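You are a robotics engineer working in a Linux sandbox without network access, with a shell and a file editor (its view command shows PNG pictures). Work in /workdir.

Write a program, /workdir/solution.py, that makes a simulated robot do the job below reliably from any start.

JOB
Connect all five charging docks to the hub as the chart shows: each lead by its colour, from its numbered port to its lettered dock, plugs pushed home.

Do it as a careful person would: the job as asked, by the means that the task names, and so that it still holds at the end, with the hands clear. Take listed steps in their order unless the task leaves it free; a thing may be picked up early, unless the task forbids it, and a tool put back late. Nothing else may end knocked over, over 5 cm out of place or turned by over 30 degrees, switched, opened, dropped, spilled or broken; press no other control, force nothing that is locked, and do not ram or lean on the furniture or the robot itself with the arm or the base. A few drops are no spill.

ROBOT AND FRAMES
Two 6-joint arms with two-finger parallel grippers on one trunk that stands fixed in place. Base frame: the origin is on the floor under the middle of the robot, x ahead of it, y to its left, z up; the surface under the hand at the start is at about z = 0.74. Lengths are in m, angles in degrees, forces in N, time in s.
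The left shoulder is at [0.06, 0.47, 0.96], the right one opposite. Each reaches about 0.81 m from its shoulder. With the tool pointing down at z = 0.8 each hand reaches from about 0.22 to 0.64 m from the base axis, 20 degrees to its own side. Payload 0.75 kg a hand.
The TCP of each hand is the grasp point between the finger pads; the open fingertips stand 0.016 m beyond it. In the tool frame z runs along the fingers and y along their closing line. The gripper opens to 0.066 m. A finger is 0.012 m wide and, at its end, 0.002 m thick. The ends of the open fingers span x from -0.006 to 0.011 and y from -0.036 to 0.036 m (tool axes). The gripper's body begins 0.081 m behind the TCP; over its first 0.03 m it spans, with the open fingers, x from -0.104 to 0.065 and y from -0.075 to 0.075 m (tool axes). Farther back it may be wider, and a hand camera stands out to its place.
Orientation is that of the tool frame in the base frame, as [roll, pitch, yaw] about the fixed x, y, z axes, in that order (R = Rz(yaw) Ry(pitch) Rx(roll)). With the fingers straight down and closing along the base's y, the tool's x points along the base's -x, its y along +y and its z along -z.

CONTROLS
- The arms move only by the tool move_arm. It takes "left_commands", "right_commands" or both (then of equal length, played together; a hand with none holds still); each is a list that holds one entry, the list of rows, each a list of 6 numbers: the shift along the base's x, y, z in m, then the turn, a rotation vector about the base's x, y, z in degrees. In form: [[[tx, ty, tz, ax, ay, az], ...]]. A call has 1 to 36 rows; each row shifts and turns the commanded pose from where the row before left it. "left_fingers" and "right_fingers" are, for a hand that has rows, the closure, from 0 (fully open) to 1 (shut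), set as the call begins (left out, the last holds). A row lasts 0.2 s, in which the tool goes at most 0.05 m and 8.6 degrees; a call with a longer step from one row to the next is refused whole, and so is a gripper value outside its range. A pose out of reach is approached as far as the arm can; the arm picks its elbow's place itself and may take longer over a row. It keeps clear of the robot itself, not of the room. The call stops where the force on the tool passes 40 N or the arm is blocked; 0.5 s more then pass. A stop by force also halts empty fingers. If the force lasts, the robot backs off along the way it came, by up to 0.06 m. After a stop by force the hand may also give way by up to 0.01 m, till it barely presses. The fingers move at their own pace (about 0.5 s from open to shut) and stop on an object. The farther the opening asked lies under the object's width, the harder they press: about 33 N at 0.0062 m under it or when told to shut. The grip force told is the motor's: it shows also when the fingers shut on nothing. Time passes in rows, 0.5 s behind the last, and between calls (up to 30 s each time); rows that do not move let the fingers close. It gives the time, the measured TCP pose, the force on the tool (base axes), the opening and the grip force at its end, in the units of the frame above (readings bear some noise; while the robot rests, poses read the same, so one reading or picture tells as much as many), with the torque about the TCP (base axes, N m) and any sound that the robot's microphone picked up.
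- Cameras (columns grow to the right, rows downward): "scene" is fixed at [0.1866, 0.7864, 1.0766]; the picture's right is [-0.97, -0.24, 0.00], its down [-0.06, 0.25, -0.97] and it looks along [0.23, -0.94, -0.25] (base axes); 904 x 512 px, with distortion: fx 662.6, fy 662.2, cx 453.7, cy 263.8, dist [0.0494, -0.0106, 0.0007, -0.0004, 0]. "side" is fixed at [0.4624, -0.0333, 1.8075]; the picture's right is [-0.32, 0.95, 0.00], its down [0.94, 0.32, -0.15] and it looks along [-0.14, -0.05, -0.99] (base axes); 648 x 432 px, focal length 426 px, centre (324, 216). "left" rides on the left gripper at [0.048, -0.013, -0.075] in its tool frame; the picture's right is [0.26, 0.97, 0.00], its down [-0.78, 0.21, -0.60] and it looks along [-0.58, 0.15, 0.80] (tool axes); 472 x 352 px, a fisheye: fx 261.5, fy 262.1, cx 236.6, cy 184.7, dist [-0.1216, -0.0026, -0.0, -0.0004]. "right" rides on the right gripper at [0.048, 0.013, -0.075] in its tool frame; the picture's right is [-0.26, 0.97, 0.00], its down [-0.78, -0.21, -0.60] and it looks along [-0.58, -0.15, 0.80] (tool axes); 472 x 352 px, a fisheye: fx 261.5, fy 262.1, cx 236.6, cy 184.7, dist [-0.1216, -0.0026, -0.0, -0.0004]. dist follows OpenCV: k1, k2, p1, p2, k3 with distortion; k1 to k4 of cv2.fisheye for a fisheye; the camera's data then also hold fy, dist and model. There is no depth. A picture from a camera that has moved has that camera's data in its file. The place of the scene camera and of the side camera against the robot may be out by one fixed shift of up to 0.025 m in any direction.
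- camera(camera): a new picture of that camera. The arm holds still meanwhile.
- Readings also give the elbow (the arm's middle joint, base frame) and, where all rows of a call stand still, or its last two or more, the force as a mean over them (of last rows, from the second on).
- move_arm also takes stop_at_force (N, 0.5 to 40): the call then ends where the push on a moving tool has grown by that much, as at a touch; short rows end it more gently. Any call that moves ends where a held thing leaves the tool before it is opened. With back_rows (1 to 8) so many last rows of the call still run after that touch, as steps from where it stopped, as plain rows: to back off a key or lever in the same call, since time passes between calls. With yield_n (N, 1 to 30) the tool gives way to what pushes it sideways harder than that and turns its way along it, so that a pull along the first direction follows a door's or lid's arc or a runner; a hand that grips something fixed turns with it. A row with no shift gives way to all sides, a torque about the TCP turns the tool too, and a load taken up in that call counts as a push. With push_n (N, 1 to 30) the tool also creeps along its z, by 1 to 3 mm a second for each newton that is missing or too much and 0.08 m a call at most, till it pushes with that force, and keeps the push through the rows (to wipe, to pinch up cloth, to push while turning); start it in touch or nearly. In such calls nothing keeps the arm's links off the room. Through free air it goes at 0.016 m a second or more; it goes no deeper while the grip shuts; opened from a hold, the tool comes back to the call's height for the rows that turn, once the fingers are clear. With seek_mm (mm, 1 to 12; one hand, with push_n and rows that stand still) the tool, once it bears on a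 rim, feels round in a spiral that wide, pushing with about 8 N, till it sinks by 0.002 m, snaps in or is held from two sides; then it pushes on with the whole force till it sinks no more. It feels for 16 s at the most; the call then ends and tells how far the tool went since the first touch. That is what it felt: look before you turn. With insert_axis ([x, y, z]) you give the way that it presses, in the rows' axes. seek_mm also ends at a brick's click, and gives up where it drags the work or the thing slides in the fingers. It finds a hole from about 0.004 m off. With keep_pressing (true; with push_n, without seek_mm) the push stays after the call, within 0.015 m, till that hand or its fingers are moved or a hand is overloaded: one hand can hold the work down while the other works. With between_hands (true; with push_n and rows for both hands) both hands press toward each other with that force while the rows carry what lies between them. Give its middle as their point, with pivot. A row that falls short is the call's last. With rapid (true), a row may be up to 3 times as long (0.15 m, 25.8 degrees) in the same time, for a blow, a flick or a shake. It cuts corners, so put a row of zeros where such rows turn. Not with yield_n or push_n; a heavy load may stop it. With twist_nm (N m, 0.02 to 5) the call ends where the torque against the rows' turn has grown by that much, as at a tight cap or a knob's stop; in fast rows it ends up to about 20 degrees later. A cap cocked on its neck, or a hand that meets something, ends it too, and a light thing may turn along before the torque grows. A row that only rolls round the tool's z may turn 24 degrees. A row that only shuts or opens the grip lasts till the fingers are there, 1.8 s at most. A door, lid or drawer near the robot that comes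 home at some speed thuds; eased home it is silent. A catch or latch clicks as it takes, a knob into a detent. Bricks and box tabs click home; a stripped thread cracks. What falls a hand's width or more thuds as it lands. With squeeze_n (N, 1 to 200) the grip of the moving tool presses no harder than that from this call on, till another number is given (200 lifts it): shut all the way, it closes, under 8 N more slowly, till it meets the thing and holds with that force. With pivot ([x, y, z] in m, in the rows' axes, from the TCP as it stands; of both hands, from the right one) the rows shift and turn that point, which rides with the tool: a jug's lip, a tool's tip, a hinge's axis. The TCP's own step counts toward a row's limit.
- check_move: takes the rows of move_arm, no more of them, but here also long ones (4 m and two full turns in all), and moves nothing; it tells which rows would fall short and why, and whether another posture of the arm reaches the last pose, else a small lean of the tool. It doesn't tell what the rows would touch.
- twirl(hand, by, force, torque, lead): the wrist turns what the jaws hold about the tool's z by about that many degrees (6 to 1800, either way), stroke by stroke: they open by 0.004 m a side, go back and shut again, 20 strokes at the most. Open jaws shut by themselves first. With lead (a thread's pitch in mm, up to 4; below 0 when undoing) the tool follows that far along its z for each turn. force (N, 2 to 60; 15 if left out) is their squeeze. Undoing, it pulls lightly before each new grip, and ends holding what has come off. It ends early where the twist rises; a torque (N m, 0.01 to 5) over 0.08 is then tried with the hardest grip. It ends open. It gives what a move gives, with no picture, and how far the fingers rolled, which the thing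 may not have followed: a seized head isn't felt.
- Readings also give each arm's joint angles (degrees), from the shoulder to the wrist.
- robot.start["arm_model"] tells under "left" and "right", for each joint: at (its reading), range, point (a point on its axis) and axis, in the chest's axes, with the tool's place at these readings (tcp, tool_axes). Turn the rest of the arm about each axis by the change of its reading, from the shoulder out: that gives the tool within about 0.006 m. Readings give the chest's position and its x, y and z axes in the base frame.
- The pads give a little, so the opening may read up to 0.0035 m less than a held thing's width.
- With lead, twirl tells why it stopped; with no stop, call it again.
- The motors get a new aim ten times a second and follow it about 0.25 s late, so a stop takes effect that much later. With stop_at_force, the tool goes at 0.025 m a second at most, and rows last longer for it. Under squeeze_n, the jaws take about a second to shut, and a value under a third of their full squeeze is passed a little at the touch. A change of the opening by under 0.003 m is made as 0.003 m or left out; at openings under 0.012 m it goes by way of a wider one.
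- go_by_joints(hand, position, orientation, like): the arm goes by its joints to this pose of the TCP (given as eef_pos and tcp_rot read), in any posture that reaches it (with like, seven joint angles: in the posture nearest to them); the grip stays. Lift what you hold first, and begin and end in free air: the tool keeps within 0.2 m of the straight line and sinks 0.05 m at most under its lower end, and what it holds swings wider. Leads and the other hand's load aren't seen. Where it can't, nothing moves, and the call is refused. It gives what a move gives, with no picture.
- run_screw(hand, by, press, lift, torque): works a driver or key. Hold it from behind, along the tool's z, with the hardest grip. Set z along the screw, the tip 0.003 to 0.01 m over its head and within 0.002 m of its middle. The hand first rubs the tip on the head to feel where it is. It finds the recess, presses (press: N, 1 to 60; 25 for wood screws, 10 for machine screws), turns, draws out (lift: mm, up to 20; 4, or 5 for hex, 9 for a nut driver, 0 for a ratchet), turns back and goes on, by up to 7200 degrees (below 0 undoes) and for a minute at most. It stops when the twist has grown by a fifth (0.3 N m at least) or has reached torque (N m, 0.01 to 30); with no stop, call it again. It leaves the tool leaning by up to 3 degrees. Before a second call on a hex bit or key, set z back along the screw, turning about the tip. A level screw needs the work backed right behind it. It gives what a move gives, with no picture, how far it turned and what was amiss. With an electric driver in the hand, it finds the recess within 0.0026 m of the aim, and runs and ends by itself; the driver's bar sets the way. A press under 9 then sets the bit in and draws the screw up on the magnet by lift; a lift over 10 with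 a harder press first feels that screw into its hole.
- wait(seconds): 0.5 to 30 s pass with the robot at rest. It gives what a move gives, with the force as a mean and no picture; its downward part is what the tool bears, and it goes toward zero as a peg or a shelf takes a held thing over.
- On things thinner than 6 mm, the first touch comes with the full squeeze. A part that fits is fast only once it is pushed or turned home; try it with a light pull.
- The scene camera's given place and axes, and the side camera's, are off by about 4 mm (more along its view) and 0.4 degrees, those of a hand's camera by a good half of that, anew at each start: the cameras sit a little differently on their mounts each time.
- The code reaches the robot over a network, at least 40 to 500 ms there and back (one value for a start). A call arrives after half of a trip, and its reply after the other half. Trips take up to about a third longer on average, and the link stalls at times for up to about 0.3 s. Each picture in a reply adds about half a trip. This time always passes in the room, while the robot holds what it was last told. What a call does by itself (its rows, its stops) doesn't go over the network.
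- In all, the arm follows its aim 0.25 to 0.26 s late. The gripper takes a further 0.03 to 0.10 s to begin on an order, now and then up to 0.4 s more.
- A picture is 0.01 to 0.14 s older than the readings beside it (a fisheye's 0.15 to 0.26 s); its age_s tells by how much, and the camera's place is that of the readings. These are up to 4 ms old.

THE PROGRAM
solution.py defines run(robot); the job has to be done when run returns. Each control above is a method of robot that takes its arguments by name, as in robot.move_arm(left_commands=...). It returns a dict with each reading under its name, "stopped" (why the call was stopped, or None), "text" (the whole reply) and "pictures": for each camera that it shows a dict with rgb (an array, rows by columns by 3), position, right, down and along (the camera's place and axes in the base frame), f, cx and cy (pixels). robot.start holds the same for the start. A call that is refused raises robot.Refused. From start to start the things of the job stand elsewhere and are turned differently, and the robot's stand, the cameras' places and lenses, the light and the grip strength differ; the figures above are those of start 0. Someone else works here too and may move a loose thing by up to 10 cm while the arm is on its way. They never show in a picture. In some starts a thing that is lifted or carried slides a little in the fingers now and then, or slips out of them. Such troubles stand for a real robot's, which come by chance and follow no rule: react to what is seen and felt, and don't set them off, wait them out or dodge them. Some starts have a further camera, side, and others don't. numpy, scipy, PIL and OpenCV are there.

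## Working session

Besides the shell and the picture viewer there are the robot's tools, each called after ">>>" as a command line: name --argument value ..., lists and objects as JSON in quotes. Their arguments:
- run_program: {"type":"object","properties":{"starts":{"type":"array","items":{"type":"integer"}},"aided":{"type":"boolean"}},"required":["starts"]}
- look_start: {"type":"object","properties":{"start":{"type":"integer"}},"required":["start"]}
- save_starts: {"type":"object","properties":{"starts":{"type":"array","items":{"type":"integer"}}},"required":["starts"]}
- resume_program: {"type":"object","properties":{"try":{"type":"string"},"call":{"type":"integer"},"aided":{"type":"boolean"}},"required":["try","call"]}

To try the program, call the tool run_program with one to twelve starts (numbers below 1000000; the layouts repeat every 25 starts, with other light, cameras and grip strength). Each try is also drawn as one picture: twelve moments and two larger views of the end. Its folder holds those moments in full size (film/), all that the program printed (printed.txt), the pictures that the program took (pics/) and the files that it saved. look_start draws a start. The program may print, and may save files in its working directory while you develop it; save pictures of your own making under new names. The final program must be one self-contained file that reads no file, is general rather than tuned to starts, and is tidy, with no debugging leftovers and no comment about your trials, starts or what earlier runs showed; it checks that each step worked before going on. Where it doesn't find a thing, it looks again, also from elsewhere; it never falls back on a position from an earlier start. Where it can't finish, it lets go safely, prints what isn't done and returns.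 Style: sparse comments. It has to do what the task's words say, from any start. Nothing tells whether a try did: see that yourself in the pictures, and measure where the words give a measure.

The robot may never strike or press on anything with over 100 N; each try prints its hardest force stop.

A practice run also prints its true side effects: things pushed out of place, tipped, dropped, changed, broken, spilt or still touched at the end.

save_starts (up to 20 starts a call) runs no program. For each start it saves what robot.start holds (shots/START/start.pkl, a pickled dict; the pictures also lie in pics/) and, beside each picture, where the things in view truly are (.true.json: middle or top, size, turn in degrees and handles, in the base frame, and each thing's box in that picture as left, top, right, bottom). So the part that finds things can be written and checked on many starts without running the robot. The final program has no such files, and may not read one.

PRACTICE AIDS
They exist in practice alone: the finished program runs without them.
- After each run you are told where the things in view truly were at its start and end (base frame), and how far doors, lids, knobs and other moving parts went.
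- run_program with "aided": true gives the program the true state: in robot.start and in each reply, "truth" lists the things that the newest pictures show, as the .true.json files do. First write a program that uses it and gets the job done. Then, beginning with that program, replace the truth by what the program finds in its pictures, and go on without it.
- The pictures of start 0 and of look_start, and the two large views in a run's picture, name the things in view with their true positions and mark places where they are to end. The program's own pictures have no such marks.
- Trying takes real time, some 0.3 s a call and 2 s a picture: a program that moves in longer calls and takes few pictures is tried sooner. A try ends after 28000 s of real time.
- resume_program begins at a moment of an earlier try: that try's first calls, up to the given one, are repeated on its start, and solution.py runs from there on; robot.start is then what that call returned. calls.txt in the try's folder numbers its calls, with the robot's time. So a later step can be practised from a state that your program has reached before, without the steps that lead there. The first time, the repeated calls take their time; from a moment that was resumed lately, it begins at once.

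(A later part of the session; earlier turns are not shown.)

```bash
cd /workdir; cat src/e_plugs.py src/f_read.py
```

```text
# ---------------------------------------------------------------- plugs

# Tints as log(red / green), log(blue / green), against the table's.
TINTS = {"red": (1.18, -0.17), "yellow": (0.31, -1.35), "green": (-0.72, -0.52), "blue": (-0.39, 0.53),
         "white": (0.09, -0.1)}


def turned(*rings):
    """A body of revolution about x, from (x, radius) in mm."""
    angles = np.arange(20) * 18 * DEG
    return np.array([(x, r * np.cos(a), r * np.sin(a)) for x, r in rings for a in angles]) * MM


class Shape:
    """A plug, from the middle of its grip; its tip points along x."""

    def __init__(self, grip, tip, width, height):
        self.grip, self.tip, self.width, self.lift = grip, X * tip * MM, width * MM, height * MM / 2
        self.bodies = [grip, turned((-14, 3.95), (-23, 2.85))]
        self.stub = turned((-23, 2), (-38, 2))
        self.rear = np.minimum(grip, (-8 * MM, 1, 1))
        self.travel = (tip - 14.4) * MM

    def lying(self, x, y, yaw, roll=0.0):
        return frame((x, y, TABLE + self.lift + 0.4 * self.width * abs(np.sin(roll))), rot(yaw * Z) @ rot(roll * X))


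ROUNDING = 1.5 * unit(np.array([step for step in np.ndindex(3, 3, 3) if step != (1, 1, 1)]) - 1.0)
SHAPES = {"flat": Shape((box((-12.3, -6.8, -3.15), (12.3, 6.8, 3.15))[:, None] + ROUNDING).reshape(-1, 3) * MM, 21.4, 17, 10),
          "round": Shape(turned((-14.2, 5.1), (-13.5, 5.8), (-8, 6.2), (8, 6.2), (13.5, 5.8), (14.2, 5.1)), 20.2, 12, 12)}


def tint(rgb, neutral):
    level = np.log((rgb + 5) / (neutral + 5))
    return level[..., ::2] - level[..., 1:2]


def likeness(rgb, neutral, colour):
    """How surely, from 0 to 1, pixels have a lead's colour."""
    shade, wanted = tint(rgb, neutral), np.array(TINTS[colour], np.float32)
    share, size = shade @ wanted / (wanted @ wanted), np.linalg.norm(shade, axis=-1)
    lit = ramp(rgb.max(-1) / neutral.max(-1), 0.2, 0.32)
    if colour == "white":
        return ramp(share, 0.2, 0.55) * ramp(size, 0.42, 0.3) * ramp(rgb[..., 1] / neutral[..., 1], 0.33, 0.45)
    return ramp(share, 0.22, 0.5) * ramp(share * np.linalg.norm(wanted) / (size + 1e-6), 0.82, 0.92) * lit


class Sighting:
    def __init__(self, colour, kind, pose, score, detail):
        self.colour, self.kind, self.pose, self.score, self.detail = colour, kind, pose, score, detail

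    @property
    def place(self):
        return self.pose[:3, 3]

    @property
    def trust(self):
        return (self.score - 0.45) * min(self.detail, 5)


class Plan:
    """A view of the table before the row, redrawn from above at the height of lying plugs, a millimetre to a pixel."""
    CORNER = np.array([0.15, -0.62, TABLE + 5.5 * MM])
    GRID = np.moveaxis(np.mgrid[:450, :1240, :1][..., 0], 0, -1) * MM + CORNER

    def __init__(self, view, front, standing):
        self.view = view
        uv = view.project(self.GRID)
        rgb = sample(view.rgb, uv)
        distance = np.linalg.norm(self.GRID - view.eye, axis=-1)
        self.detail = np.float32((view.eye[2] - TABLE) ** 0.5 / distance ** 1.5)
        self.valid = sample(view.free * ~view.cover(standing, 1), uv) > 0.99
        self.valid &= (self.detail > 1.5) & (view.eye[2] - TABLE > 0.25 * distance) & (self.GRID[..., 0] < front + 0.01)
        bare = rgb[self.valid & (self.GRID[..., 0] > 0.24) & (np.abs(self.GRID[..., 1]) < 0.45)]
        self.neutral = np.median(bare[::7], axis=0) if len(bare) > 1500 else None
        self.colours = {colour: np.zeros(self.valid.shape, np.float32) for colour in TINTS}
        if self.neutral is None:
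            self.valid[:] = False
            return
        around = np.float32(cv2.medianBlur(np.where(self.valid[..., None], rgb, self.neutral).astype(np.uint8), 61))
        for colour, layer in self.colours.items():
            layer[self.valid] = likeness(rgb[self.valid], around[self.valid] if colour == "white" else self.neutral, colour)
        fringes = cv2.dilate(np.maximum(self.colours["red"], self.colours["yellow"]), np.ones((7, 7)))
        lighter = rgb[..., 0] / (around[..., 0] + 1) + 0.3 * ramp(self.detail, 3, 4.2)
        self.colours["white"] *= ramp(lighter, 0.88, 1.08) * ramp(fringes, 0.5, 0.1)

    @classmethod
    def cells(cls, points):
        return (np.asarray(points)[..., 1::-1] - cls.CORNER[1::-1]) / MM

    def at(self, layer, points):
        return sample(np.float32(layer), self.cells(points))

    def overlooks(self, sighting):
        """Whether a plug would show here at least as well as it did."""
        ring = transform(sighting.pose, box((-36, -12, 0), (20, 12, 0)) * MM)
        return self.at(self.valid, ring).min() > 0.99 and self.at(self.detail, sighting.place) > min(3.5, sighting.detail)

    def bridges(self, upper, lower):
        """Square millimetres in which the one lead interrupts the other, and so lies on it."""
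        cells = np.argwhere(self.colours[upper] > 0.5)[:, ::-1]
        angles = np.arange(0, 180, 10) * DEG
        rays = np.c_[np.cos(angles), np.sin(angles)][:, None] * np.arange(3, 17, 1.5)[:, None]
        flanks = [sample(self.colours[lower], cells[:, None, None] + side * rays).max(2) for side in (1, -1)]
        return (np.minimum(*flanks) > 0.5).any(1).sum()

    def stencils(self, shape, pose, half, shaded):
        """Where a plug at this pose shows, with or without its shaded side, and a band round it."""
        whole, lit = np.zeros((2, 6 * half + 3, 6 * half + 3), np.uint8)
        for body in shape.bodies + [shape.stub]:
            rays = transform(pose, body) - self.view.eye
            hits = self.view.eye + rays * (self.CORNER[2] - self.view.eye[2]) / rays[:, 2:]
            corners = np.int32(3 * (self.cells(hits) - self.cells(pose[:3, 3]) + half) + 1.5)
            cv2.fillConvexPoly(whole, cv2.convexHull(corners), 1)
            cv2.fillConvexPoly(lit, cv2.convexHull(corners[shaded | (body[:, 2] > 0.4 * body[:, 2].max())]), 1)
        band = cv2.dilate(whole, np.ones((37, 37))) - whole
        return [cv2.resize(np.float32(mask), (2 * half + 1,) * 2, interpolation=cv2.INTER_AREA) for mask in (lit, band)]

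    def plugs(self, colour):
        """The plugs of a colour that lie in sight, surest first."""
        half, slack, layer, found = 46, 10, self.colours[colour], []
        hidden = np.max([~self.valid] + [other for other in self.colours.values() if other is not layer], axis=0)
        evidence = np.pad(np.maximum(layer, 0.4 * hidden), half + slack, constant_values=0.4)
        thickness = blur(layer, 7) * (blur(layer, 3) > 0.7)
        cable = cv2.dilate(layer, np.ones((3, 3)))
        yaws = np.arange(0, 360, 4) * DEG
        rays = np.c_[np.cos(yaws), np.sin(yaws), 0 * yaws][:, None] * np.arange(16, 37)[:, None] * -MM
        for _ in range(5):
            row, column = np.unravel_index(thickness.argmax(), thickness.shape)
            if thickness[row, column] < 0.35:
                break
            cv2.circle(thickness, (int(column), int(row)), 20, 0, -1)
            window = evidence[row:, column:][:2 * (half + slack) + 1, :2 * (half + slack) + 1]

            def trial(kind, yaw):
                pose = SHAPES[kind].lying(*self.GRID[row, column, :2], yaw)
                lit, band = self.stencils(SHAPES[kind], pose, half, colour != "white")
                inside, outside = (cv2.matchTemplate(window, mask, cv2.TM_CCORR) for mask in (lit, band))
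                scores = inside / (lit.sum() + outside)
                step = np.array(np.unravel_index(scores.argmax(), scores.shape)) - slack
                return Sighting(colour, kind, shifted(pose, np.r_[step, 0] * MM), scores.max(), self.detail[row, column])

            tails = self.at(cable, self.GRID[row, column] + rays).mean(1)
            if tails.max() > 0.45:
                rough = [max((trial(kind, yaws[tails.argmax()] + turn * DEG) for turn in range(-24, 25, 8)),
                             key=lambda s: s.score) for kind in SHAPES]
                found.append(max((trial(s.kind, heading(s.pose) + turn * DEG) for s in rough for turn in (-3, 0, 3)),
                                 key=lambda s: s.score))
        found = sorted((s for s in found if s.score > 0.58), key=lambda s: -s.score)
        return [s for k, s in enumerate(found) if all(np.linalg.norm(s.place - t.place) > 16 * MM for t in found[:k])]


def contour(view, shape, pose):
    """Points on the plug's silhouette, with their tangents and outward directions."""
    bodies, pieces = [transform(pose, body) for body in shape.bodies + [shape.stub]], []
    for index, body in enumerate(bodies[:-1]):
        ring = view.outline(body)
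        ring = np.vstack([ring, ring[:1]])
        way = np.r_[0, np.cumsum(np.linalg.norm(np.diff(view.project(ring), axis=0), axis=1))]
        marks = np.linspace(0, way[-1], int(np.clip(way[-1] / 3, 12, 60)), endpoint=False)
        points, ahead = (np.stack([np.interp(marks + k, way, ring[:, axis], period=way[-1]) for axis in range(3)], 1)
                         for k in (0, 0.5))
        clear = view.free * ~view.cover(bodies[:index] + bodies[index + 1:], 2)
        sight = unit(points - view.eye)
        outward = sight - unit(body.mean(0) - view.eye)
        pieces.append(np.stack([points, unit(ahead - points), outward])[:, sample(clear, view.project(points)) > 0.99])
    return np.concatenate(pieces, 1)


def fit_plug(view, neutral, colour, kind, expected, spread, start=None, reaches=(7, 5, 3, 2, 2)):
    """Fits a plug's pose to its silhouette; spread is the doubt along and about its own axes.

    Gives the pose and the share of the silhouette that fits.
    """
    pose, prior, share = expected if start is None else start, np.diag(np.asarray(spread) ** -2.0), 0
    soft = 16 * np.sqrt(view.rgb)
    for reach in reaches:
        points, tangents, outward = contour(view, SHAPES[kind], pose)
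        if len(points) < 12:
            return expected, 0
        uv, normal = view.normals(points, tangents, outward)
        steps, lines = across(uv, normal, reach)
        profile = sample(soft, lines).mean(0)
        own = likeness((profile / 16) ** 2, neutral, colour)
        beyond = 1 - np.roll(own, -9, 1)
        if colour == "white":
            beyond = np.maximum(beyond, 0.7 * ramp(np.roll(profile, 9, 1) / (np.roll(profile, -9, 1) + 1), 1.05, 1.2)[..., 0])
        change = 4 * np.linalg.norm(gaussian_filter1d(profile, 2.5, axis=1, order=1), axis=2)
        offset, height = peak(steps, change * gaussian_filter1d(np.roll(own, 9, 1) * beyond, 3), reach)
        target, local = uv + offset[:, None] * normal, transform(inverse(pose), points)
        for _ in range(3):
            residual, gradient = view.misfit(transform(pose, local), target, normal)
            gradient = gradient @ pose[:3, :3]
            jacobian = np.c_[gradient, np.cross(local, gradient)]
            weight = np.minimum(height / 5, 1) ** 2 * robust(residual, 0.7 * reach)
            away = twist(np.eye(4), inverse(expected) @ pose)
            step = -np.linalg.solve((jacobian.T * weight) @ jacobian + prior, jacobian.T @ (weight * residual) + prior @ away)
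            pose = pose @ twisted(np.eye(4), step)
        share = weight.mean()
    return pose, share


# ---------------------------------------------------------------- labels and chart

GLYPH = 20


def glyph_stencil(char, height):
    canvas = np.zeros((160, 160), np.uint8)
    cv2.putText(canvas, char, (30, 120), cv2.FONT_HERSHEY_SIMPLEX, 4, 255, 15)
    left, top, wide, high = cv2.boundingRect(canvas)
    size = round(height * (0.7 if char.isdigit() and char != "1" else 1.1 * wide / high)), height
    stencil = cv2.resize(canvas[top:top + high, left:left + wide], size, interpolation=cv2.INTER_AREA)
    return blur(np.pad(stencil, ((2, 2), (2 + (height - size[0]) // 2,) * 2)).astype(np.float32), 1)


def glyph_scores(patch, alphabet):
    """How well each character fits a patch; digits are light on dark, letters dark on light."""
    patch = np.float32(patch if alphabet.isdigit() else -patch)
    return np.array([max(cv2.matchTemplate(patch, glyph_stencil(char, GLYPH + change), cv2.TM_CCOEFF_NORMED).max()
                         for change in (-2, 0, 2)) for char in alphabet])


PATCH = np.moveaxis(np.mgrid[-16:17, -16:17], 0, -1) / GLYPH


def label_scores(view, part, socket):
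    """The scores of the label on top of and on the front of a socket, where in sight, each with its weight."""
    results = []
    for (place, up, height), face in zip(part.LABEL_PLACES, (Z, -X)):
        centre = socket + np.array(place) * MM
        points = centre - height * MM * (PATCH[..., :1] * up + PATCH[..., 1:] * Y)
        sight = view.eye - centre
        rows = height * MM * view.focal[0] * (sight @ face) / (sight @ sight)
        if rows > 6 and view.shows(points[3:-3, 5:-5]).all():
            results.append((glyph_scores(sample(view.grey, view.project(points)), part.LABELS), min(rows, 15)))
    return results


def assignment(scores):
    """The best one-to-one choice of a column for each row, or None unless it is clearly the best."""
    rows, columns = linear_sum_assignment(scores, maximize=True)
    chosen = scores[rows, columns]
    swaps = chosen[:, None] + chosen - scores[:, columns] - scores[:, columns].T + np.eye(len(rows))
    return columns if np.sort(chosen)[1] > 0.45 and swaps.min() > 0.08 else None


def chart_bars(view, depth):
    """The view redrawn on an upright plane, and the two ends of each coloured bar in it."""
    z, y = np.mgrid[1.1:0.76:-MM, 0.6:-0.6:-MM]
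    uv = view.project(np.dstack([np.full(y.shape, depth), y, z]))
    rgb, valid = sample(view.rgb, uv), sample(view.free, uv) > 0.99
    neutral, bars = np.median(rgb[valid][::11], axis=0), {}
    for colour in ("red", "yellow", "green", "blue"):
        mask = np.uint8((likeness(rgb, neutral, colour) > 0.9) & valid)
        count, labels, stats, _ = cv2.connectedComponentsWithStats(mask)
        long = [k for k in range(1, count) if stats[k, 2] > 100 and 4 < stats[k, 4] / stats[k, 2] < 20]
        if long:
            points = np.argwhere(labels == max(long, key=lambda k: stats[k, 4]))[:, ::-1]
            middle = points.mean(0)
            way = np.linalg.svd(points - middle, full_matrices=False)[2][0]
            way *= np.sign(way[0])
            bars[colour] = middle + np.outer(np.percentile((points - middle) @ way, [0.5, 99.5]), way)
    return rgb, bars


def read_chart(view, depth):
    """For each colour the port's number and the dock's letter, or None if this view does not tell."""
    rgb, bars = chart_bars(view, depth)
    if len(bars) < 4:
        return None
    pitch, length, readings = 31, 200, []
    for white in range(5):
        colours = sorted(bars, key=lambda colour: bars[colour][:, 1].mean())
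        colours.insert(white, "white")
        seen = np.concatenate([bars[colour] for colour in colours if colour in bars])
        drawn = np.array([(50.0 + u, pitch * (row + 1)) for row in range(5) if row != white for u in (0, length)])
        warp = cv2.findHomography(seen, drawn)[0]
        if warp is None or np.abs(cv2.perspectiveTransform(seen[None], warp)[0] - drawn).max() > 2.5:
            continue
        sheet = cv2.warpPerspective(np.sqrt(rgb.mean(2)), warp, (length + 100, 6 * pitch))
        tables = [np.array([glyph_scores(cv2.getRectSubPix(sheet, (31, 29), (column, pitch * (row + 1))), part.LABELS)
                            for row in range(5)]) for part, column in ((Hub, 33), (Dock, length + 70))]
        ports, docks = map(assignment, tables)
        if ports is not None and docks is not None:
            readings.append({colour: (Hub.LABELS[port], Dock.LABELS[dock]) for colour, port, dock in zip(colours, ports, docks)})
    return readings[0] if len(readings) == 1 else None
```

```bash
cd /workdir; cat src/g_place.py src/h_hand.py
```

```text
# ---------------------------------------------------------------- what is where

class Plug:
    def __init__(self, colour, kind):
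        self.colour, self.kind, self.shape = colour, kind, SHAPES[kind]
        self.partner = self.part = self.offset = self.label = self.seen = self.last = None
        self.home, self.doubted, self.failures, self.asides = False, False, 0, 0

    def __str__(self):
        return f"the {self.colour} lead's {self.kind} plug"


def hull_points(corners, count):
    """Points along all lines between the corners."""
    shares = np.linspace(0, 1, count)[:, None]
    return np.concatenate([a + shares * (b - a) for k, a in enumerate(corners) for b in corners[:k]])


class Workplace:
    """Keeps track of the hub, the docks, the plugs and the cables, and moves the arms between them."""
    CRUISE = 0.825
    BODY = np.mgrid[-104:66:13, -75:76:12.5, -81:-112:-30].reshape(3, -1).T * MM

    def __init__(self, robot):
        self.arms = [Arm(robot, side) for side in ("left", "right")]
        self.bench = Bench(self.arms)
        self.plugs = [Plug(colour, kind) for colour in TINTS for kind in SHAPES]
        for index, plug in enumerate(self.plugs):
            plug.partner = self.plugs[index ^ 1]
        self.cables = {colour: np.zeros(Plan.GRID.shape[:2], np.float32) for colour in TINTS}
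        self.sharpness = np.full(Plan.GRID.shape[:2], 2.2, np.float32)
        self.neutral, self.unseen, self.parked = {}, set(self.arms), set()

    def socket(self, plug):
        return self.bench.places()[plug.part] + plug.offset

    def seated(self, plug, depth=None):
        """The plug's pose when it is home, or with its tip that deep in its socket."""
        return frame(self.socket(plug) + (plug.shape.travel if depth is None else depth) * X - plug.shape.tip)

    def pose_of(self, plug):
        """Where a plug is, or else where it most likely is."""
        if plug.home:
            return self.seated(plug)
        known = [pose for pose in (plug.last, plug.partner.last) if pose is not None]
        return known[0] if known else self.seated(plug, -0.1)

    def standing(self):
        return self.bench.bodies() + [transform(self.seated(plug), body) for plug in self.plugs if plug.home
                                      for body in plug.shape.bodies]

    def clearance(self, tool, width, plugs=True):
        """The hand's distance from the hub, the docks, the plugs in them and the chart behind."""
        points = np.concatenate([transform(tool, self.BODY)] + [hull_points(side, 8) for side in fingers(tool, width)[:2]])
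        bodies = self.standing() if plugs else self.bench.bodies()
        outside = [np.maximum(np.maximum(body.min(0) - points, points - body.max(0)), 0) for body in bodies]
        return min(np.linalg.norm(outside, axis=2).min(), self.bench.front() + 0.11 - points[:, 0].max())

    def leeway(self, arm, *poses):
        """How easily the arm truly takes these poses, up to 1; below 0 it cannot."""
        if max(arm.chain.stretch(pose) for pose in poses) > Chain.REACH + 0.03:
            return -1
        return min([arm.chain.leeway(self.bench.reading_for(arm, pose), arm.rest) for pose in poses] + [1])

    def move(self, arm, *poses, **options):
        self.parked.discard(arm)
        arm.move(*[self.bench.reading_for(arm, pose) for pose in poses], **options)

    def creep(self, arm, pose, rows=2, free=True):
        arm.creep(self.bench.reading_for(arm, pose), rows, free)

    def travel(self, arm, pose, opening=None):
        """Goes to a pose over everything that lies on the table, with the other arm out of the way."""
        for other in self.arms:
            if other is not arm and other not in self.parked:
                self.park(other)
        self.fly(arm, pose, opening)

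    def fly(self, arm, pose, opening=None):
        now, way = self.bench.true(arm), []
        change = twist(now, pose)
        if np.linalg.norm(change[:2]) > 0.03 or np.linalg.norm(change[3:]) > 15 * DEG:
            way = [shifted(end, (min(0, self.bench.front() - 0.06 - end[0, 3]) if self.bench.parts else 0, 0,
                                 max(0, self.CRUISE - end[2, 3]))) for end in (now, pose)]
            ends = np.array([np.r_[end[:3, 3], arm.chain.winding(end)] for end in way])
            stages = np.linspace(*ends, int(abs(ends[1, 3] - ends[0, 3]) / (100 * DEG)) * 2 + 2)[1:-1]
            way[1:1] = [tool_pose(stage[:3], stage[3], 10 * DEG) for stage in stages]
            way = [end for end in way if min(np.linalg.norm(twist(end, other)[:3]) for other in (now, pose)) > 3 * MM]
        self.move(arm, *way, pose, opening=opening, still=1)

    def park(self, arm):
        self.fly(arm, tool_pose((0.33, 0.38 * arm.sign, 0.98), 0, 5 * DEG), Arm.OPEN)
        self.parked.add(arm)

    def look(self, arm, held=None):
        """A picture that corrects the hand's pose; held is what hides part of it, in the tool's frame."""
        view = arm.view()
        self.bench.advance(view)
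        free = view.free
        if held:
            view.free = free * ~view.cover([transform(self.bench.true(arm), body) for body in held], 3)
        if not self.bench.parts:
            self.bench.find_hub(view)
        else:
            self.bench.track(view, tries=4000 if arm in self.unseen else 1000)
        if view.tracked:
            self.unseen.discard(arm)
        view.free = free
        keep(self, view)  # dev
        return view

    def chart_table(self, view):
        """Notes the cables and the loose plugs that a view shows, and gives its plan."""
        plan = Plan(view, self.bench.front(), self.standing())
        if plan.neutral is not None:
            self.neutral[view.arm] = plan.neutral
        clear = plan.valid & (plan.detail > self.sharpness)
        self.sharpness[clear] = np.minimum(plan.detail[clear], 3.2)
        for colour, layer in plan.colours.items():
            self.cables[colour][clear] = layer[clear]
            self.note_plugs(plan, colour)
        return plan

    def note_plugs(self, plan, colour):
        loose = [plug for plug in self.plugs if plug.colour == colour and not plug.home]
        known = [new for new in (plan.plugs(colour) if loose else []) if not self.in_socket(new, plan.view)]
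        for old in [plug.seen for plug in loose if plug.seen]:
            same = [new for new in known if np.linalg.norm(new.place - old.place) < 0.02]
            if same and same[0].trust < 0.7 * old.trust and not plan.overlooks(old):
                known[known.index(same[0])] = old
            elif not same and not plan.overlooks(old):
                known.append(Sighting(colour, old.kind, old.pose, old.score, 0.97 * old.detail))
        for plug in loose:
            plug.seen = None
        for sighting in sorted(known, key=lambda s: -s.trust)[:len(loose)]:
            plug = min((plug for plug in loose if not plug.seen), key=lambda plug: plug.kind != sighting.kind)
            plug.seen, plug.last = sighting, sighting.pose

    def in_socket(self, sighting, view):
        """Whether what seems to lie on the table is a plug that is home."""
        sight = unit(sighting.place - view.eye)
        return any(np.linalg.norm(np.cross(self.seated(plug)[:3, 3] - view.eye, sight)) < 0.02
                   for plug in self.plugs if plug.home and plug.colour == sighting.colour)

    def scan(self, arm, pose=None, opening=None):
        if pose is not None:
            self.travel(arm, pose, opening)
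        plan = self.chart_table(self.look(arm))
        for plug in self.plugs:
            if plug.home and plan.view.tracked and self.colouring(plan.view, plug) < 0.25:
                plug.doubted = True
        return plan

    def colouring(self, view, plug):
        """How much of its colour shows where a plug is when home; 1 if that place is not in plain sight."""
        top = transform(self.seated(plug), np.mgrid[-12:9:2, -3:4:3, 3:4].reshape(3, -1).T * MM)
        if np.linalg.norm(top[0] - view.eye) > 0.2 or not view.shows(top).all():
            return 1
        return likeness(sample(view.rgb, view.project(top)), self.neutral[view.arm], plug.colour).mean()

    def gap(self, view, plug):
        """How far a plug stands out from being home; None if it does not show at its socket."""
        spread = [3 * MM, 0.7 * MM, 0.5 * MM, 1 * DEG, 1.5 * DEG, 1.5 * DEG]
        fits = [fit_plug(view, self.neutral[view.arm], plug.colour, plug.kind, shifted(self.seated(plug), -out * MM * X),
                         spread, reaches=(4, 3, 2, 2)) for out in (0, 3.5, 7)]
        pose, share = max(fits, key=lambda fit: fit[1])
        note("  gap", plug.colour, plug.kind, f"share {share:.2f} colour {self.colouring(view, plug):.2f}", (pose - self.seated(plug))[:3, 3] * 1000)  # dev
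        mark(view, plug, pose)  # dev
        return self.seated(plug)[0, 3] - pose[0, 3] if share > 0.35 else None

    def clutter(self, colour, lying, half=20):
        """Square millimetres of a lead on a lying plug or where the fingers come down beside it."""
        points = transform(lying, np.mgrid[-12:13, -half:half + 1, :1].reshape(3, -1).T * MM)
        return float(sample(self.cables[colour], Plan.cells(points)).sum())

    def survey(self):
        """Finds the hub and the docks, reads their labels and the chart, and gives each plug its socket."""
        for arm in self.arms:
            self.park(arm)
            arm.mount = fit_mount(arm.picture(), arm.nominal)
        labels, chart = {}, None
        for ahead, aside, rise in ((0, 0, 0), (0.03, 0.06, -0.03), (-0.02, -0.05, 0.02), (0.05, 0.12, -0.05)):
            for arm in self.arms:
                for x, y, z, pitch in ((0.33, 0.06, 0.93, 35), (0.38, 0.05, 0.95, 70), (0.31, 0.05, 0.93, 20),
                                       (0.33, 0.22, 0.93, 25), (0.33, 0.38, 0.93, 20)):
                    if pitch > 60 and (chart or not self.bench.parts):
                        continue
                    self.travel(arm, tool_pose((x + ahead, (y + aside) * arm.sign, z + rise), 0, pitch * DEG))
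                    view = self.look(arm)
                    if pitch > 60:
                        chart = read_chart(view, self.bench.front() + 0.135)
                    elif view.tracked:
                        self.bench.find_docks(view)
                        self.note_labels(view, labels)
                    if pitch < 60 and arm not in self.unseen:
                        self.chart_table(view)
            sockets = self.name_sockets(labels)
            if chart and sockets:
                for plug in self.plugs:
                    plug.label = chart[plug.colour][plug.kind == Dock.KIND]
                    plug.part, plug.offset = sockets[plug.label]
                return
        raise Trouble("the hub, the docks and the chart could not all be made out")

    def note_labels(self, view, labels):
        for index, (part, place) in enumerate(zip(self.bench.parts, self.bench.places())):
            for number, socket in enumerate(part.SOCKETS):
                labels.setdefault((index, number), []).extend(label_scores(view, part, place + socket))

    def name_sockets(self, labels):
        """For each label its part and the socket's place on that; None while that is in doubt."""
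        sockets = {}
        for part in (Hub, Dock):
            keys = [key for key, seen in labels.items() if seen and self.bench.parts[key[0]] is part]
            if len(keys) < len(part.LABELS):
                return None
            names = assignment(np.array([np.average([s for s, _ in labels[key]], 0, [w for _, w in labels[key]]) for key in keys]))
            if names is None:
                return None
            sockets.update({part.LABELS[name]: (index, part.SOCKETS[number]) for (index, number), name in zip(keys, names)})
        return sockets


# ---------------------------------------------------------------- handling one plug

PAD = np.array([3.5, 0, 10]) * MM
PITCHES = np.radians([22, 28, 34, 15, 40, 8, 0, 46]).tolist()


def grasp_pose(shape, lying, pitch):
    """The tool's pose with the pads on the middle of a lying plug and the fingertips on the table."""
    pad, corner = transform(tool_pose((0, 0, 0), 0, pitch), [PAD, TIP_NEAR * MM])
    return lying @ tool_pose((-pad[0], 0, -corner[2] - shape.lift), 0, pitch)


def backed(tool, back, up):
    yaw = facing(tool)
    return shifted(tool, (-back * np.cos(yaw), -back * np.sin(yaw), up))


def easiest(errands, ease):
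    """The errand that is easiest both to take up and by the given measure; None if none can be done."""
    rated = [(min(errand.ease, ease(errand)), errand) for errand in errands]
    rated = [(value - abs(errand.pitch - PITCHES[0]), errand) for value, errand in rated if value > 0.1]
    return max(rated, key=lambda pair: pair[0])[1] if rated else None


class Errand:
    """One arm takes one plug from the table, and plugs it in or lays it down elsewhere."""
    HOVER = 0.025, 0.06
    MARGIN, TIGHT_MARGIN = 15 * MM, 9 * MM

    def __init__(self, work, arm, plug, pitch):
        self.work, self.arm, self.plug, self.pitch = work, arm, plug, pitch
        self.bench, self.shape = work.bench, plug.shape
        self.origin = self.taken = self.grasp = None
        self.ease = 1

    def ease_at(self, lying, berth=2.5 * MM):
        """The arm's leeway for taking the plug up there; -1 if the hand has no room."""
        tool = grasp_pose(self.shape, lying, self.pitch)
        leeway = self.work.leeway(self.arm, tool, backed(tool, *self.HOVER))
        poses = [backed(tool, back, up) for back, up in ((0, 0), (0, 0.02), self.HOVER) if leeway > -0.3]
        return leeway if all(self.work.clearance(pose, self.shape.width + self.TIGHT_MARGIN) > berth for pose in poses) else -1

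    def ease_in(self):
        deep, home, back = (grasp_pose(self.shape, self.work.seated(self.plug, depth), self.pitch) for depth in (0.012, None, -0.03))
        return self.work.leeway(self.arm, deep, back) + 0.1 if self.work.clearance(home, self.shape.width, False) > 3 * MM else -1

    def clutter(self, lying):
        return sum(self.work.clutter(colour, lying) for colour in TINTS if colour != self.plug.colour)

    def opening(self, lying):
        partner = self.plug.partner.seen
        cramped = (self.clutter(lying) > 10 or partner and np.linalg.norm(partner.place - lying[:3, 3]) < 0.04
                   or self.work.clearance(grasp_pose(self.shape, lying, self.pitch), self.shape.width + self.MARGIN) < 3 * MM)
        return self.shape.width + (self.TIGHT_MARGIN if cramped else self.MARGIN)

    def locate(self, lying, back, up):
        """Looks at the lying plug from above the fingers' place on it, and gives its pose."""
        if self.ease_at(lying, 0.5 * MM) < -0.2:
            raise Moved(f"{self.plug} has to be taken another way")
        before = self.plug.seen
        plan = self.work.scan(self.arm, backed(grasp_pose(self.shape, lying, self.pitch), back, up), self.opening(lying))
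        seen = self.plug.seen
        if not seen or np.linalg.norm(seen.place - before.place) > 0.025:
            raise Moved(f"{self.plug} is not where it was")
        if seen.pose is before.pose:
            self.plug.seen = None
            raise Moved(f"{self.plug} does not show from close by")
        fits = [fit_plug(plan.view, plan.neutral, self.plug.colour, self.plug.kind,
                         self.shape.lying(*seen.place[:2], heading(seen.pose), roll * DEG),
                         [3 * MM, 3 * MM, 1.5 * MM, (2 + abs(roll) / 3) * DEG, 2 * DEG, 6 * DEG])
                for roll in ((0, -25, 25) if self.plug.kind == "flat" else (0,))]
        pose, share = max(fits, key=lambda fit: fit[1] + 0.1 * (fit is fits[0]))
        roll = 0 if pose is fits[0][0] else np.arcsin(pose[2, 1])
        note("  locate", seen.kind, f"score {seen.score:.2f} det {seen.detail:.1f} share {share:.2f} clutter {self.clutter(pose):.0f}", pose[:3, 3] * 1000, heading(pose) / DEG, "roll", roll / DEG, "moved", (pose[:3, 3] - before.place) * 1000)  # dev
        mark(plan.view, self.plug, pose)  # dev
        return self.shape.lying(*pose[:2, 3], heading(pose), roll) if share > 0.4 else seen.pose

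    def take(self):
        expected = self.clutter(self.plug.seen.pose)
        lying = self.locate(self.plug.seen.pose, *self.HOVER)
        if self.clutter(lying) > expected + 40:
            raise Moved(f"another lead lies by {self.plug}")
        lying = self.locate(lying, 0, 0.018)
        tool = grasp_pose(self.shape, lying, self.pitch)
        tool = shifted(tool, abs(tool[2, 1]) * (self.arm.width - 0.8 * self.shape.width) / 2 * Z)
        self.work.move(self.arm, shifted(tool, 7 * MM * Z), step=0.008)
        self.work.creep(self.arm, shifted(tool, -1.5 * MM * Z), 3, free=False)
        note("  down", twist(tool, self.bench.true(self.arm))[:3] * 1000, self.arm.force)  # dev
        if self.bench.true(self.arm)[2, 3] - tool[2, 3] > 4.5 * MM:
            raise Trouble(f"the fingers have come down on something beside {self.plug}")
        if self.arm.force[2] > 9:
            self.work.creep(self.arm, shifted(self.bench.true(self.arm), 0.5 * MM * Z), 1, free=False)
            note("  eased", twist(tool, self.bench.true(self.arm))[:3] * 1000, self.arm.force)  # dev
        self.close_on(lying)
        self.origin, self.plug.seen = lying, None
        self.work.move(self.arm, backed(tool, 0.004, 0.012), backed(tool, 0.02, 0.045), step=0.02, still=1)
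        self.inspect()

    def close_on(self, lying):
        tool, ahead = self.bench.true(self.arm), lying[:3, 0]
        ideal = grasp_pose(self.shape, np.eye(4), np.arcsin(tool[:3, 2] @ ahead))
        along = (lying[:3, 3] - tool[:3, 3]) @ ahead + ideal[0, 3]
        self.taken = self.grasp = inverse(ideal) @ frame(along * X)
        self.arm.grip(0)
        if not self.holds():
            self.grasp = None
            raise Trouble(f"the grip on {self.plug} is not right ({self.arm.width / MM:.1f} mm)")

    def holds(self):
        return abs(self.arm.width - (self.shape.width - 1.2 * MM)) < 1.4 * MM

    def inspect(self):
        """Finds by a picture how the plug sits between the fingers."""
        if not self.holds():
            raise Trouble(f"{self.plug} has slipped from the fingers")
        view = self.work.look(self.arm, [transform(self.grasp, body) for body in self.shape.bodies + [self.shape.stub]])
        tool = self.bench.true(self.arm)
        view.free[view.cover([transform(tool @ self.grasp, self.shape.rear)], 4)] = 1

        def fit(start, spread, reaches):
            return fit_plug(view, self.work.neutral[self.arm], self.plug.colour, self.plug.kind, tool @ self.taken,
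                            np.multiply(spread, [MM] * 3 + [DEG] * 3), tool @ start, reaches)

        pose, share = fit(self.grasp, (1.5, 0.3, 0.4, 1, 1.2, 1), (5, 3, 2, 2))
        if share < 0.6:
            starts = [self.grasp @ frame((x * MM, 0, z * MM)) for x in (-4, 0, 4) for z in (-3, 0, 3)]
            slid, better = max((fit(start, (4, 0.4, 3, 1, 8, 1.5), (7, 5, 3, 2, 2)) for start in starts), key=lambda f: f[1])
            note("  wide", f"{share:.2f} {better:.2f}", twist(np.eye(4), inverse(tool @ self.taken) @ slid) / ([MM] * 3 + [DEG] * 3))  # dev
            if better > share + 0.15:
                pose, share, self.taken = slid, better, inverse(tool) @ slid
        note("  inspect", f"share {share:.2f}", twist(np.eye(4), inverse(tool @ self.taken) @ pose) / ([MM] * 3 + [DEG] * 3), f"w {self.arm.width * 1000:.1f}")  # dev
        mark(view, self.plug, pose)  # dev
        if share < 0.25:
            raise Trouble(f"{self.plug} does not show between the fingers")
        self.grasp = inverse(tool) @ pose

    def tool_for(self, pose):
        """The tool's pose that gives the held plug this place and direction."""
        tool = pose @ inverse(self.grasp)
        if self.plug.kind == "round":
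            tool = pose @ frame(turn=rot(-np.arcsin(tool[2, 1]) * X)) @ inverse(self.grasp)
        return tool

    def tip(self, q=None):
        """Where the held plug's tip is from the mouth of its socket."""
        tool = self.bench.tool(self.arm, self.arm.q if q is None else q)[0]
        return transform(tool @ self.grasp, self.shape.tip) - self.work.socket(self.plug)

    def at(self, depth, aside):
        return self.tool_for(shifted(self.work.seated(self.plug, depth), aside * (0, 1, 1)))

    def approach(self, depth, aside):
        """A pose on the way in, which slants so that the shoulder keeps turning."""
        return self.at(depth, aside + 0.2 * (depth + 2 * MM) * self.arm.sign * Y)

    def next_aim(self, touches):
        """The likeliest place of the socket, given where the tip has met the housing and where it has entered."""
        grid = np.mgrid[:1, -6:6.1:0.25, -6:6.1:0.25].reshape(3, -1).T * MM
        belief = (1 + ((grid[:, 1:] / (1.0 * MM, 1.2 * MM)) ** 2).sum(1) / 4) ** -3
        for q, entered in touches:
            near = ramp(np.linalg.norm((grid - self.tip(q))[:, 1:] / (1.2, 1), axis=1), 1.4 * MM, 0.6 * MM)
            belief *= 0.1 + near if entered else 1.07 - near
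        return grid[blur(belief.reshape(49, 49), 3).argmax()]

    def push_in(self, aside, entered=False):
        """Presses ahead, lightly at first and firmly once the tip has entered; tells whether it has."""
        depths, self.arm.snapped = [], False
        for push in (4, 12, 17, 21, 24, 27, 30, 32, 32):
            tip = self.tip()
            pose, ahead = (self.bench.reading_for(self.arm, self.at(tip[0] + on, tip if entered else aside)) for on in (0, 5 * MM))
            self.arm.press(pose, push * unit(ahead[:3, 3] - pose[:3, 3]))
            note("    push", push, self.tip() * 1000, self.arm.force, "SNAP" * self.arm.snapped, self.arm.stopped or "")  # dev
            depths.append(self.tip()[0])
            advance = depths[-1] - depths[0]
            entered = entered or self.arm.snapped or advance > 0.8 * MM or (push > 4 and depths[-1] > 3 * MM)
            if self.arm.snapped or not self.holds() or depths[-1] > self.shape.travel + 6 * MM:
                break
            if not entered and (push > 12 or push == 12 and advance < 0.3 * MM):
                break
        return entered

    def insert(self):
        touches, aside = [], np.zeros(3)
        stretched = ramp(self.arm.chain.stretch(self.at(0, aside)), 0.53, 0.56)
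        lead = np.array([0, 0.9 * stretched * self.arm.sign, 0.5]) * MM
        self.work.travel(self.arm, self.approach(-0.028, 3 * MM * Z))
        self.inspect()
        for _ in range(10):
            self.work.move(self.arm, self.approach(-0.012, aside + lead), step=0.008, still=1)
            self.inspect()
            aside = self.next_aim(touches)
            for depth in (-8, -4):
                self.work.creep(self.arm, self.approach(depth * MM, aside + lead))
            note("   aim", aside * 1000, "tip", self.tip() * 1000, "lead", lead * 1000, stretched)  # dev
            self.work.creep(self.arm, self.approach(2 * MM, aside + lead), 3, free=False)
            note("   touch", self.tip() * 1000)  # dev
            touch, miss = self.arm.q, (self.tip() - aside) * (0, 1, 1)
            entered = self.push_in(aside + lead / 2)
            if self.arm.snapped:
                return self.finish()
            touches.append((self.arm.q if entered else touch, entered))
            lead = np.clip(lead - 0.35 * np.clip(miss, -2 * MM, 2 * MM), -2.5 * MM, 2.5 * MM)
            here, aside = self.tip(), self.next_aim(touches)
            self.work.move(self.arm, self.at(-0.004, here), self.approach(-0.022, aside), step=0.012, free=False)
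        raise Trouble(f"{self.plug} does not go into its socket")

    def finish(self):
        """Eases off, lets go and looks whether the plug has stayed home."""
        self.work.creep(self.arm, self.bench.true(self.arm), free=False)
        note("   home", self.tip() * 1000, self.arm.force)  # dev
        self.plug.home = True
        self.let_go(self.TIGHT_MARGIN)
        gap = self.work.gap(self.work.scan(self.arm).view, self.plug)
        self.plug.doubted = gap is None or gap > 2.2 * MM

    def push_home(self, gap):
        """Takes hold of a plug that stands out of its socket and presses it in."""
        standing = shifted(self.work.seated(self.plug), -gap * X)
        tool = grasp_pose(self.shape, standing, self.pitch)
        self.work.move(self.arm, backed(tool, 0.004, 0.016), opening=self.shape.width + self.TIGHT_MARGIN)
        self.work.move(self.arm, backed(tool, 0.002, 0.005), step=0.008)
        self.work.creep(self.arm, tool, free=False)
        self.close_on(standing)
        self.push_in(self.tip(), entered=True)
        self.finish()

    def let_go(self, margin):
        self.arm.grip(self.shape.width + margin)
        self.grasp, tool = None, self.bench.true(self.arm)
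        self.work.move(self.arm, backed(tool, 0.004, 0.016), backed(tool, 0.02, 0.05), step=0.015, still=1, free=False)

    def lay(self, lying):
        self.work.travel(self.arm, shifted(self.tool_for(lying), 0.03 * Z))
        self.work.look(self.arm, [transform(self.grasp, body) for body in self.shape.bodies + [self.shape.stub]])
        if not self.holds():
            raise Trouble(f"{self.plug} has slipped from the fingers")
        tool = self.tool_for(lying)
        lowest = min(transform(tool, TIP_NEAR * MM)[2], lying[2, 3] - self.shape.lift)
        self.work.move(self.arm, shifted(tool, (TABLE + 0.5 * MM - lowest) * Z), step=0.012, free=False)
        self.let_go(self.MARGIN)
        self.plug.last = lying
        self.work.scan(self.arm)
```

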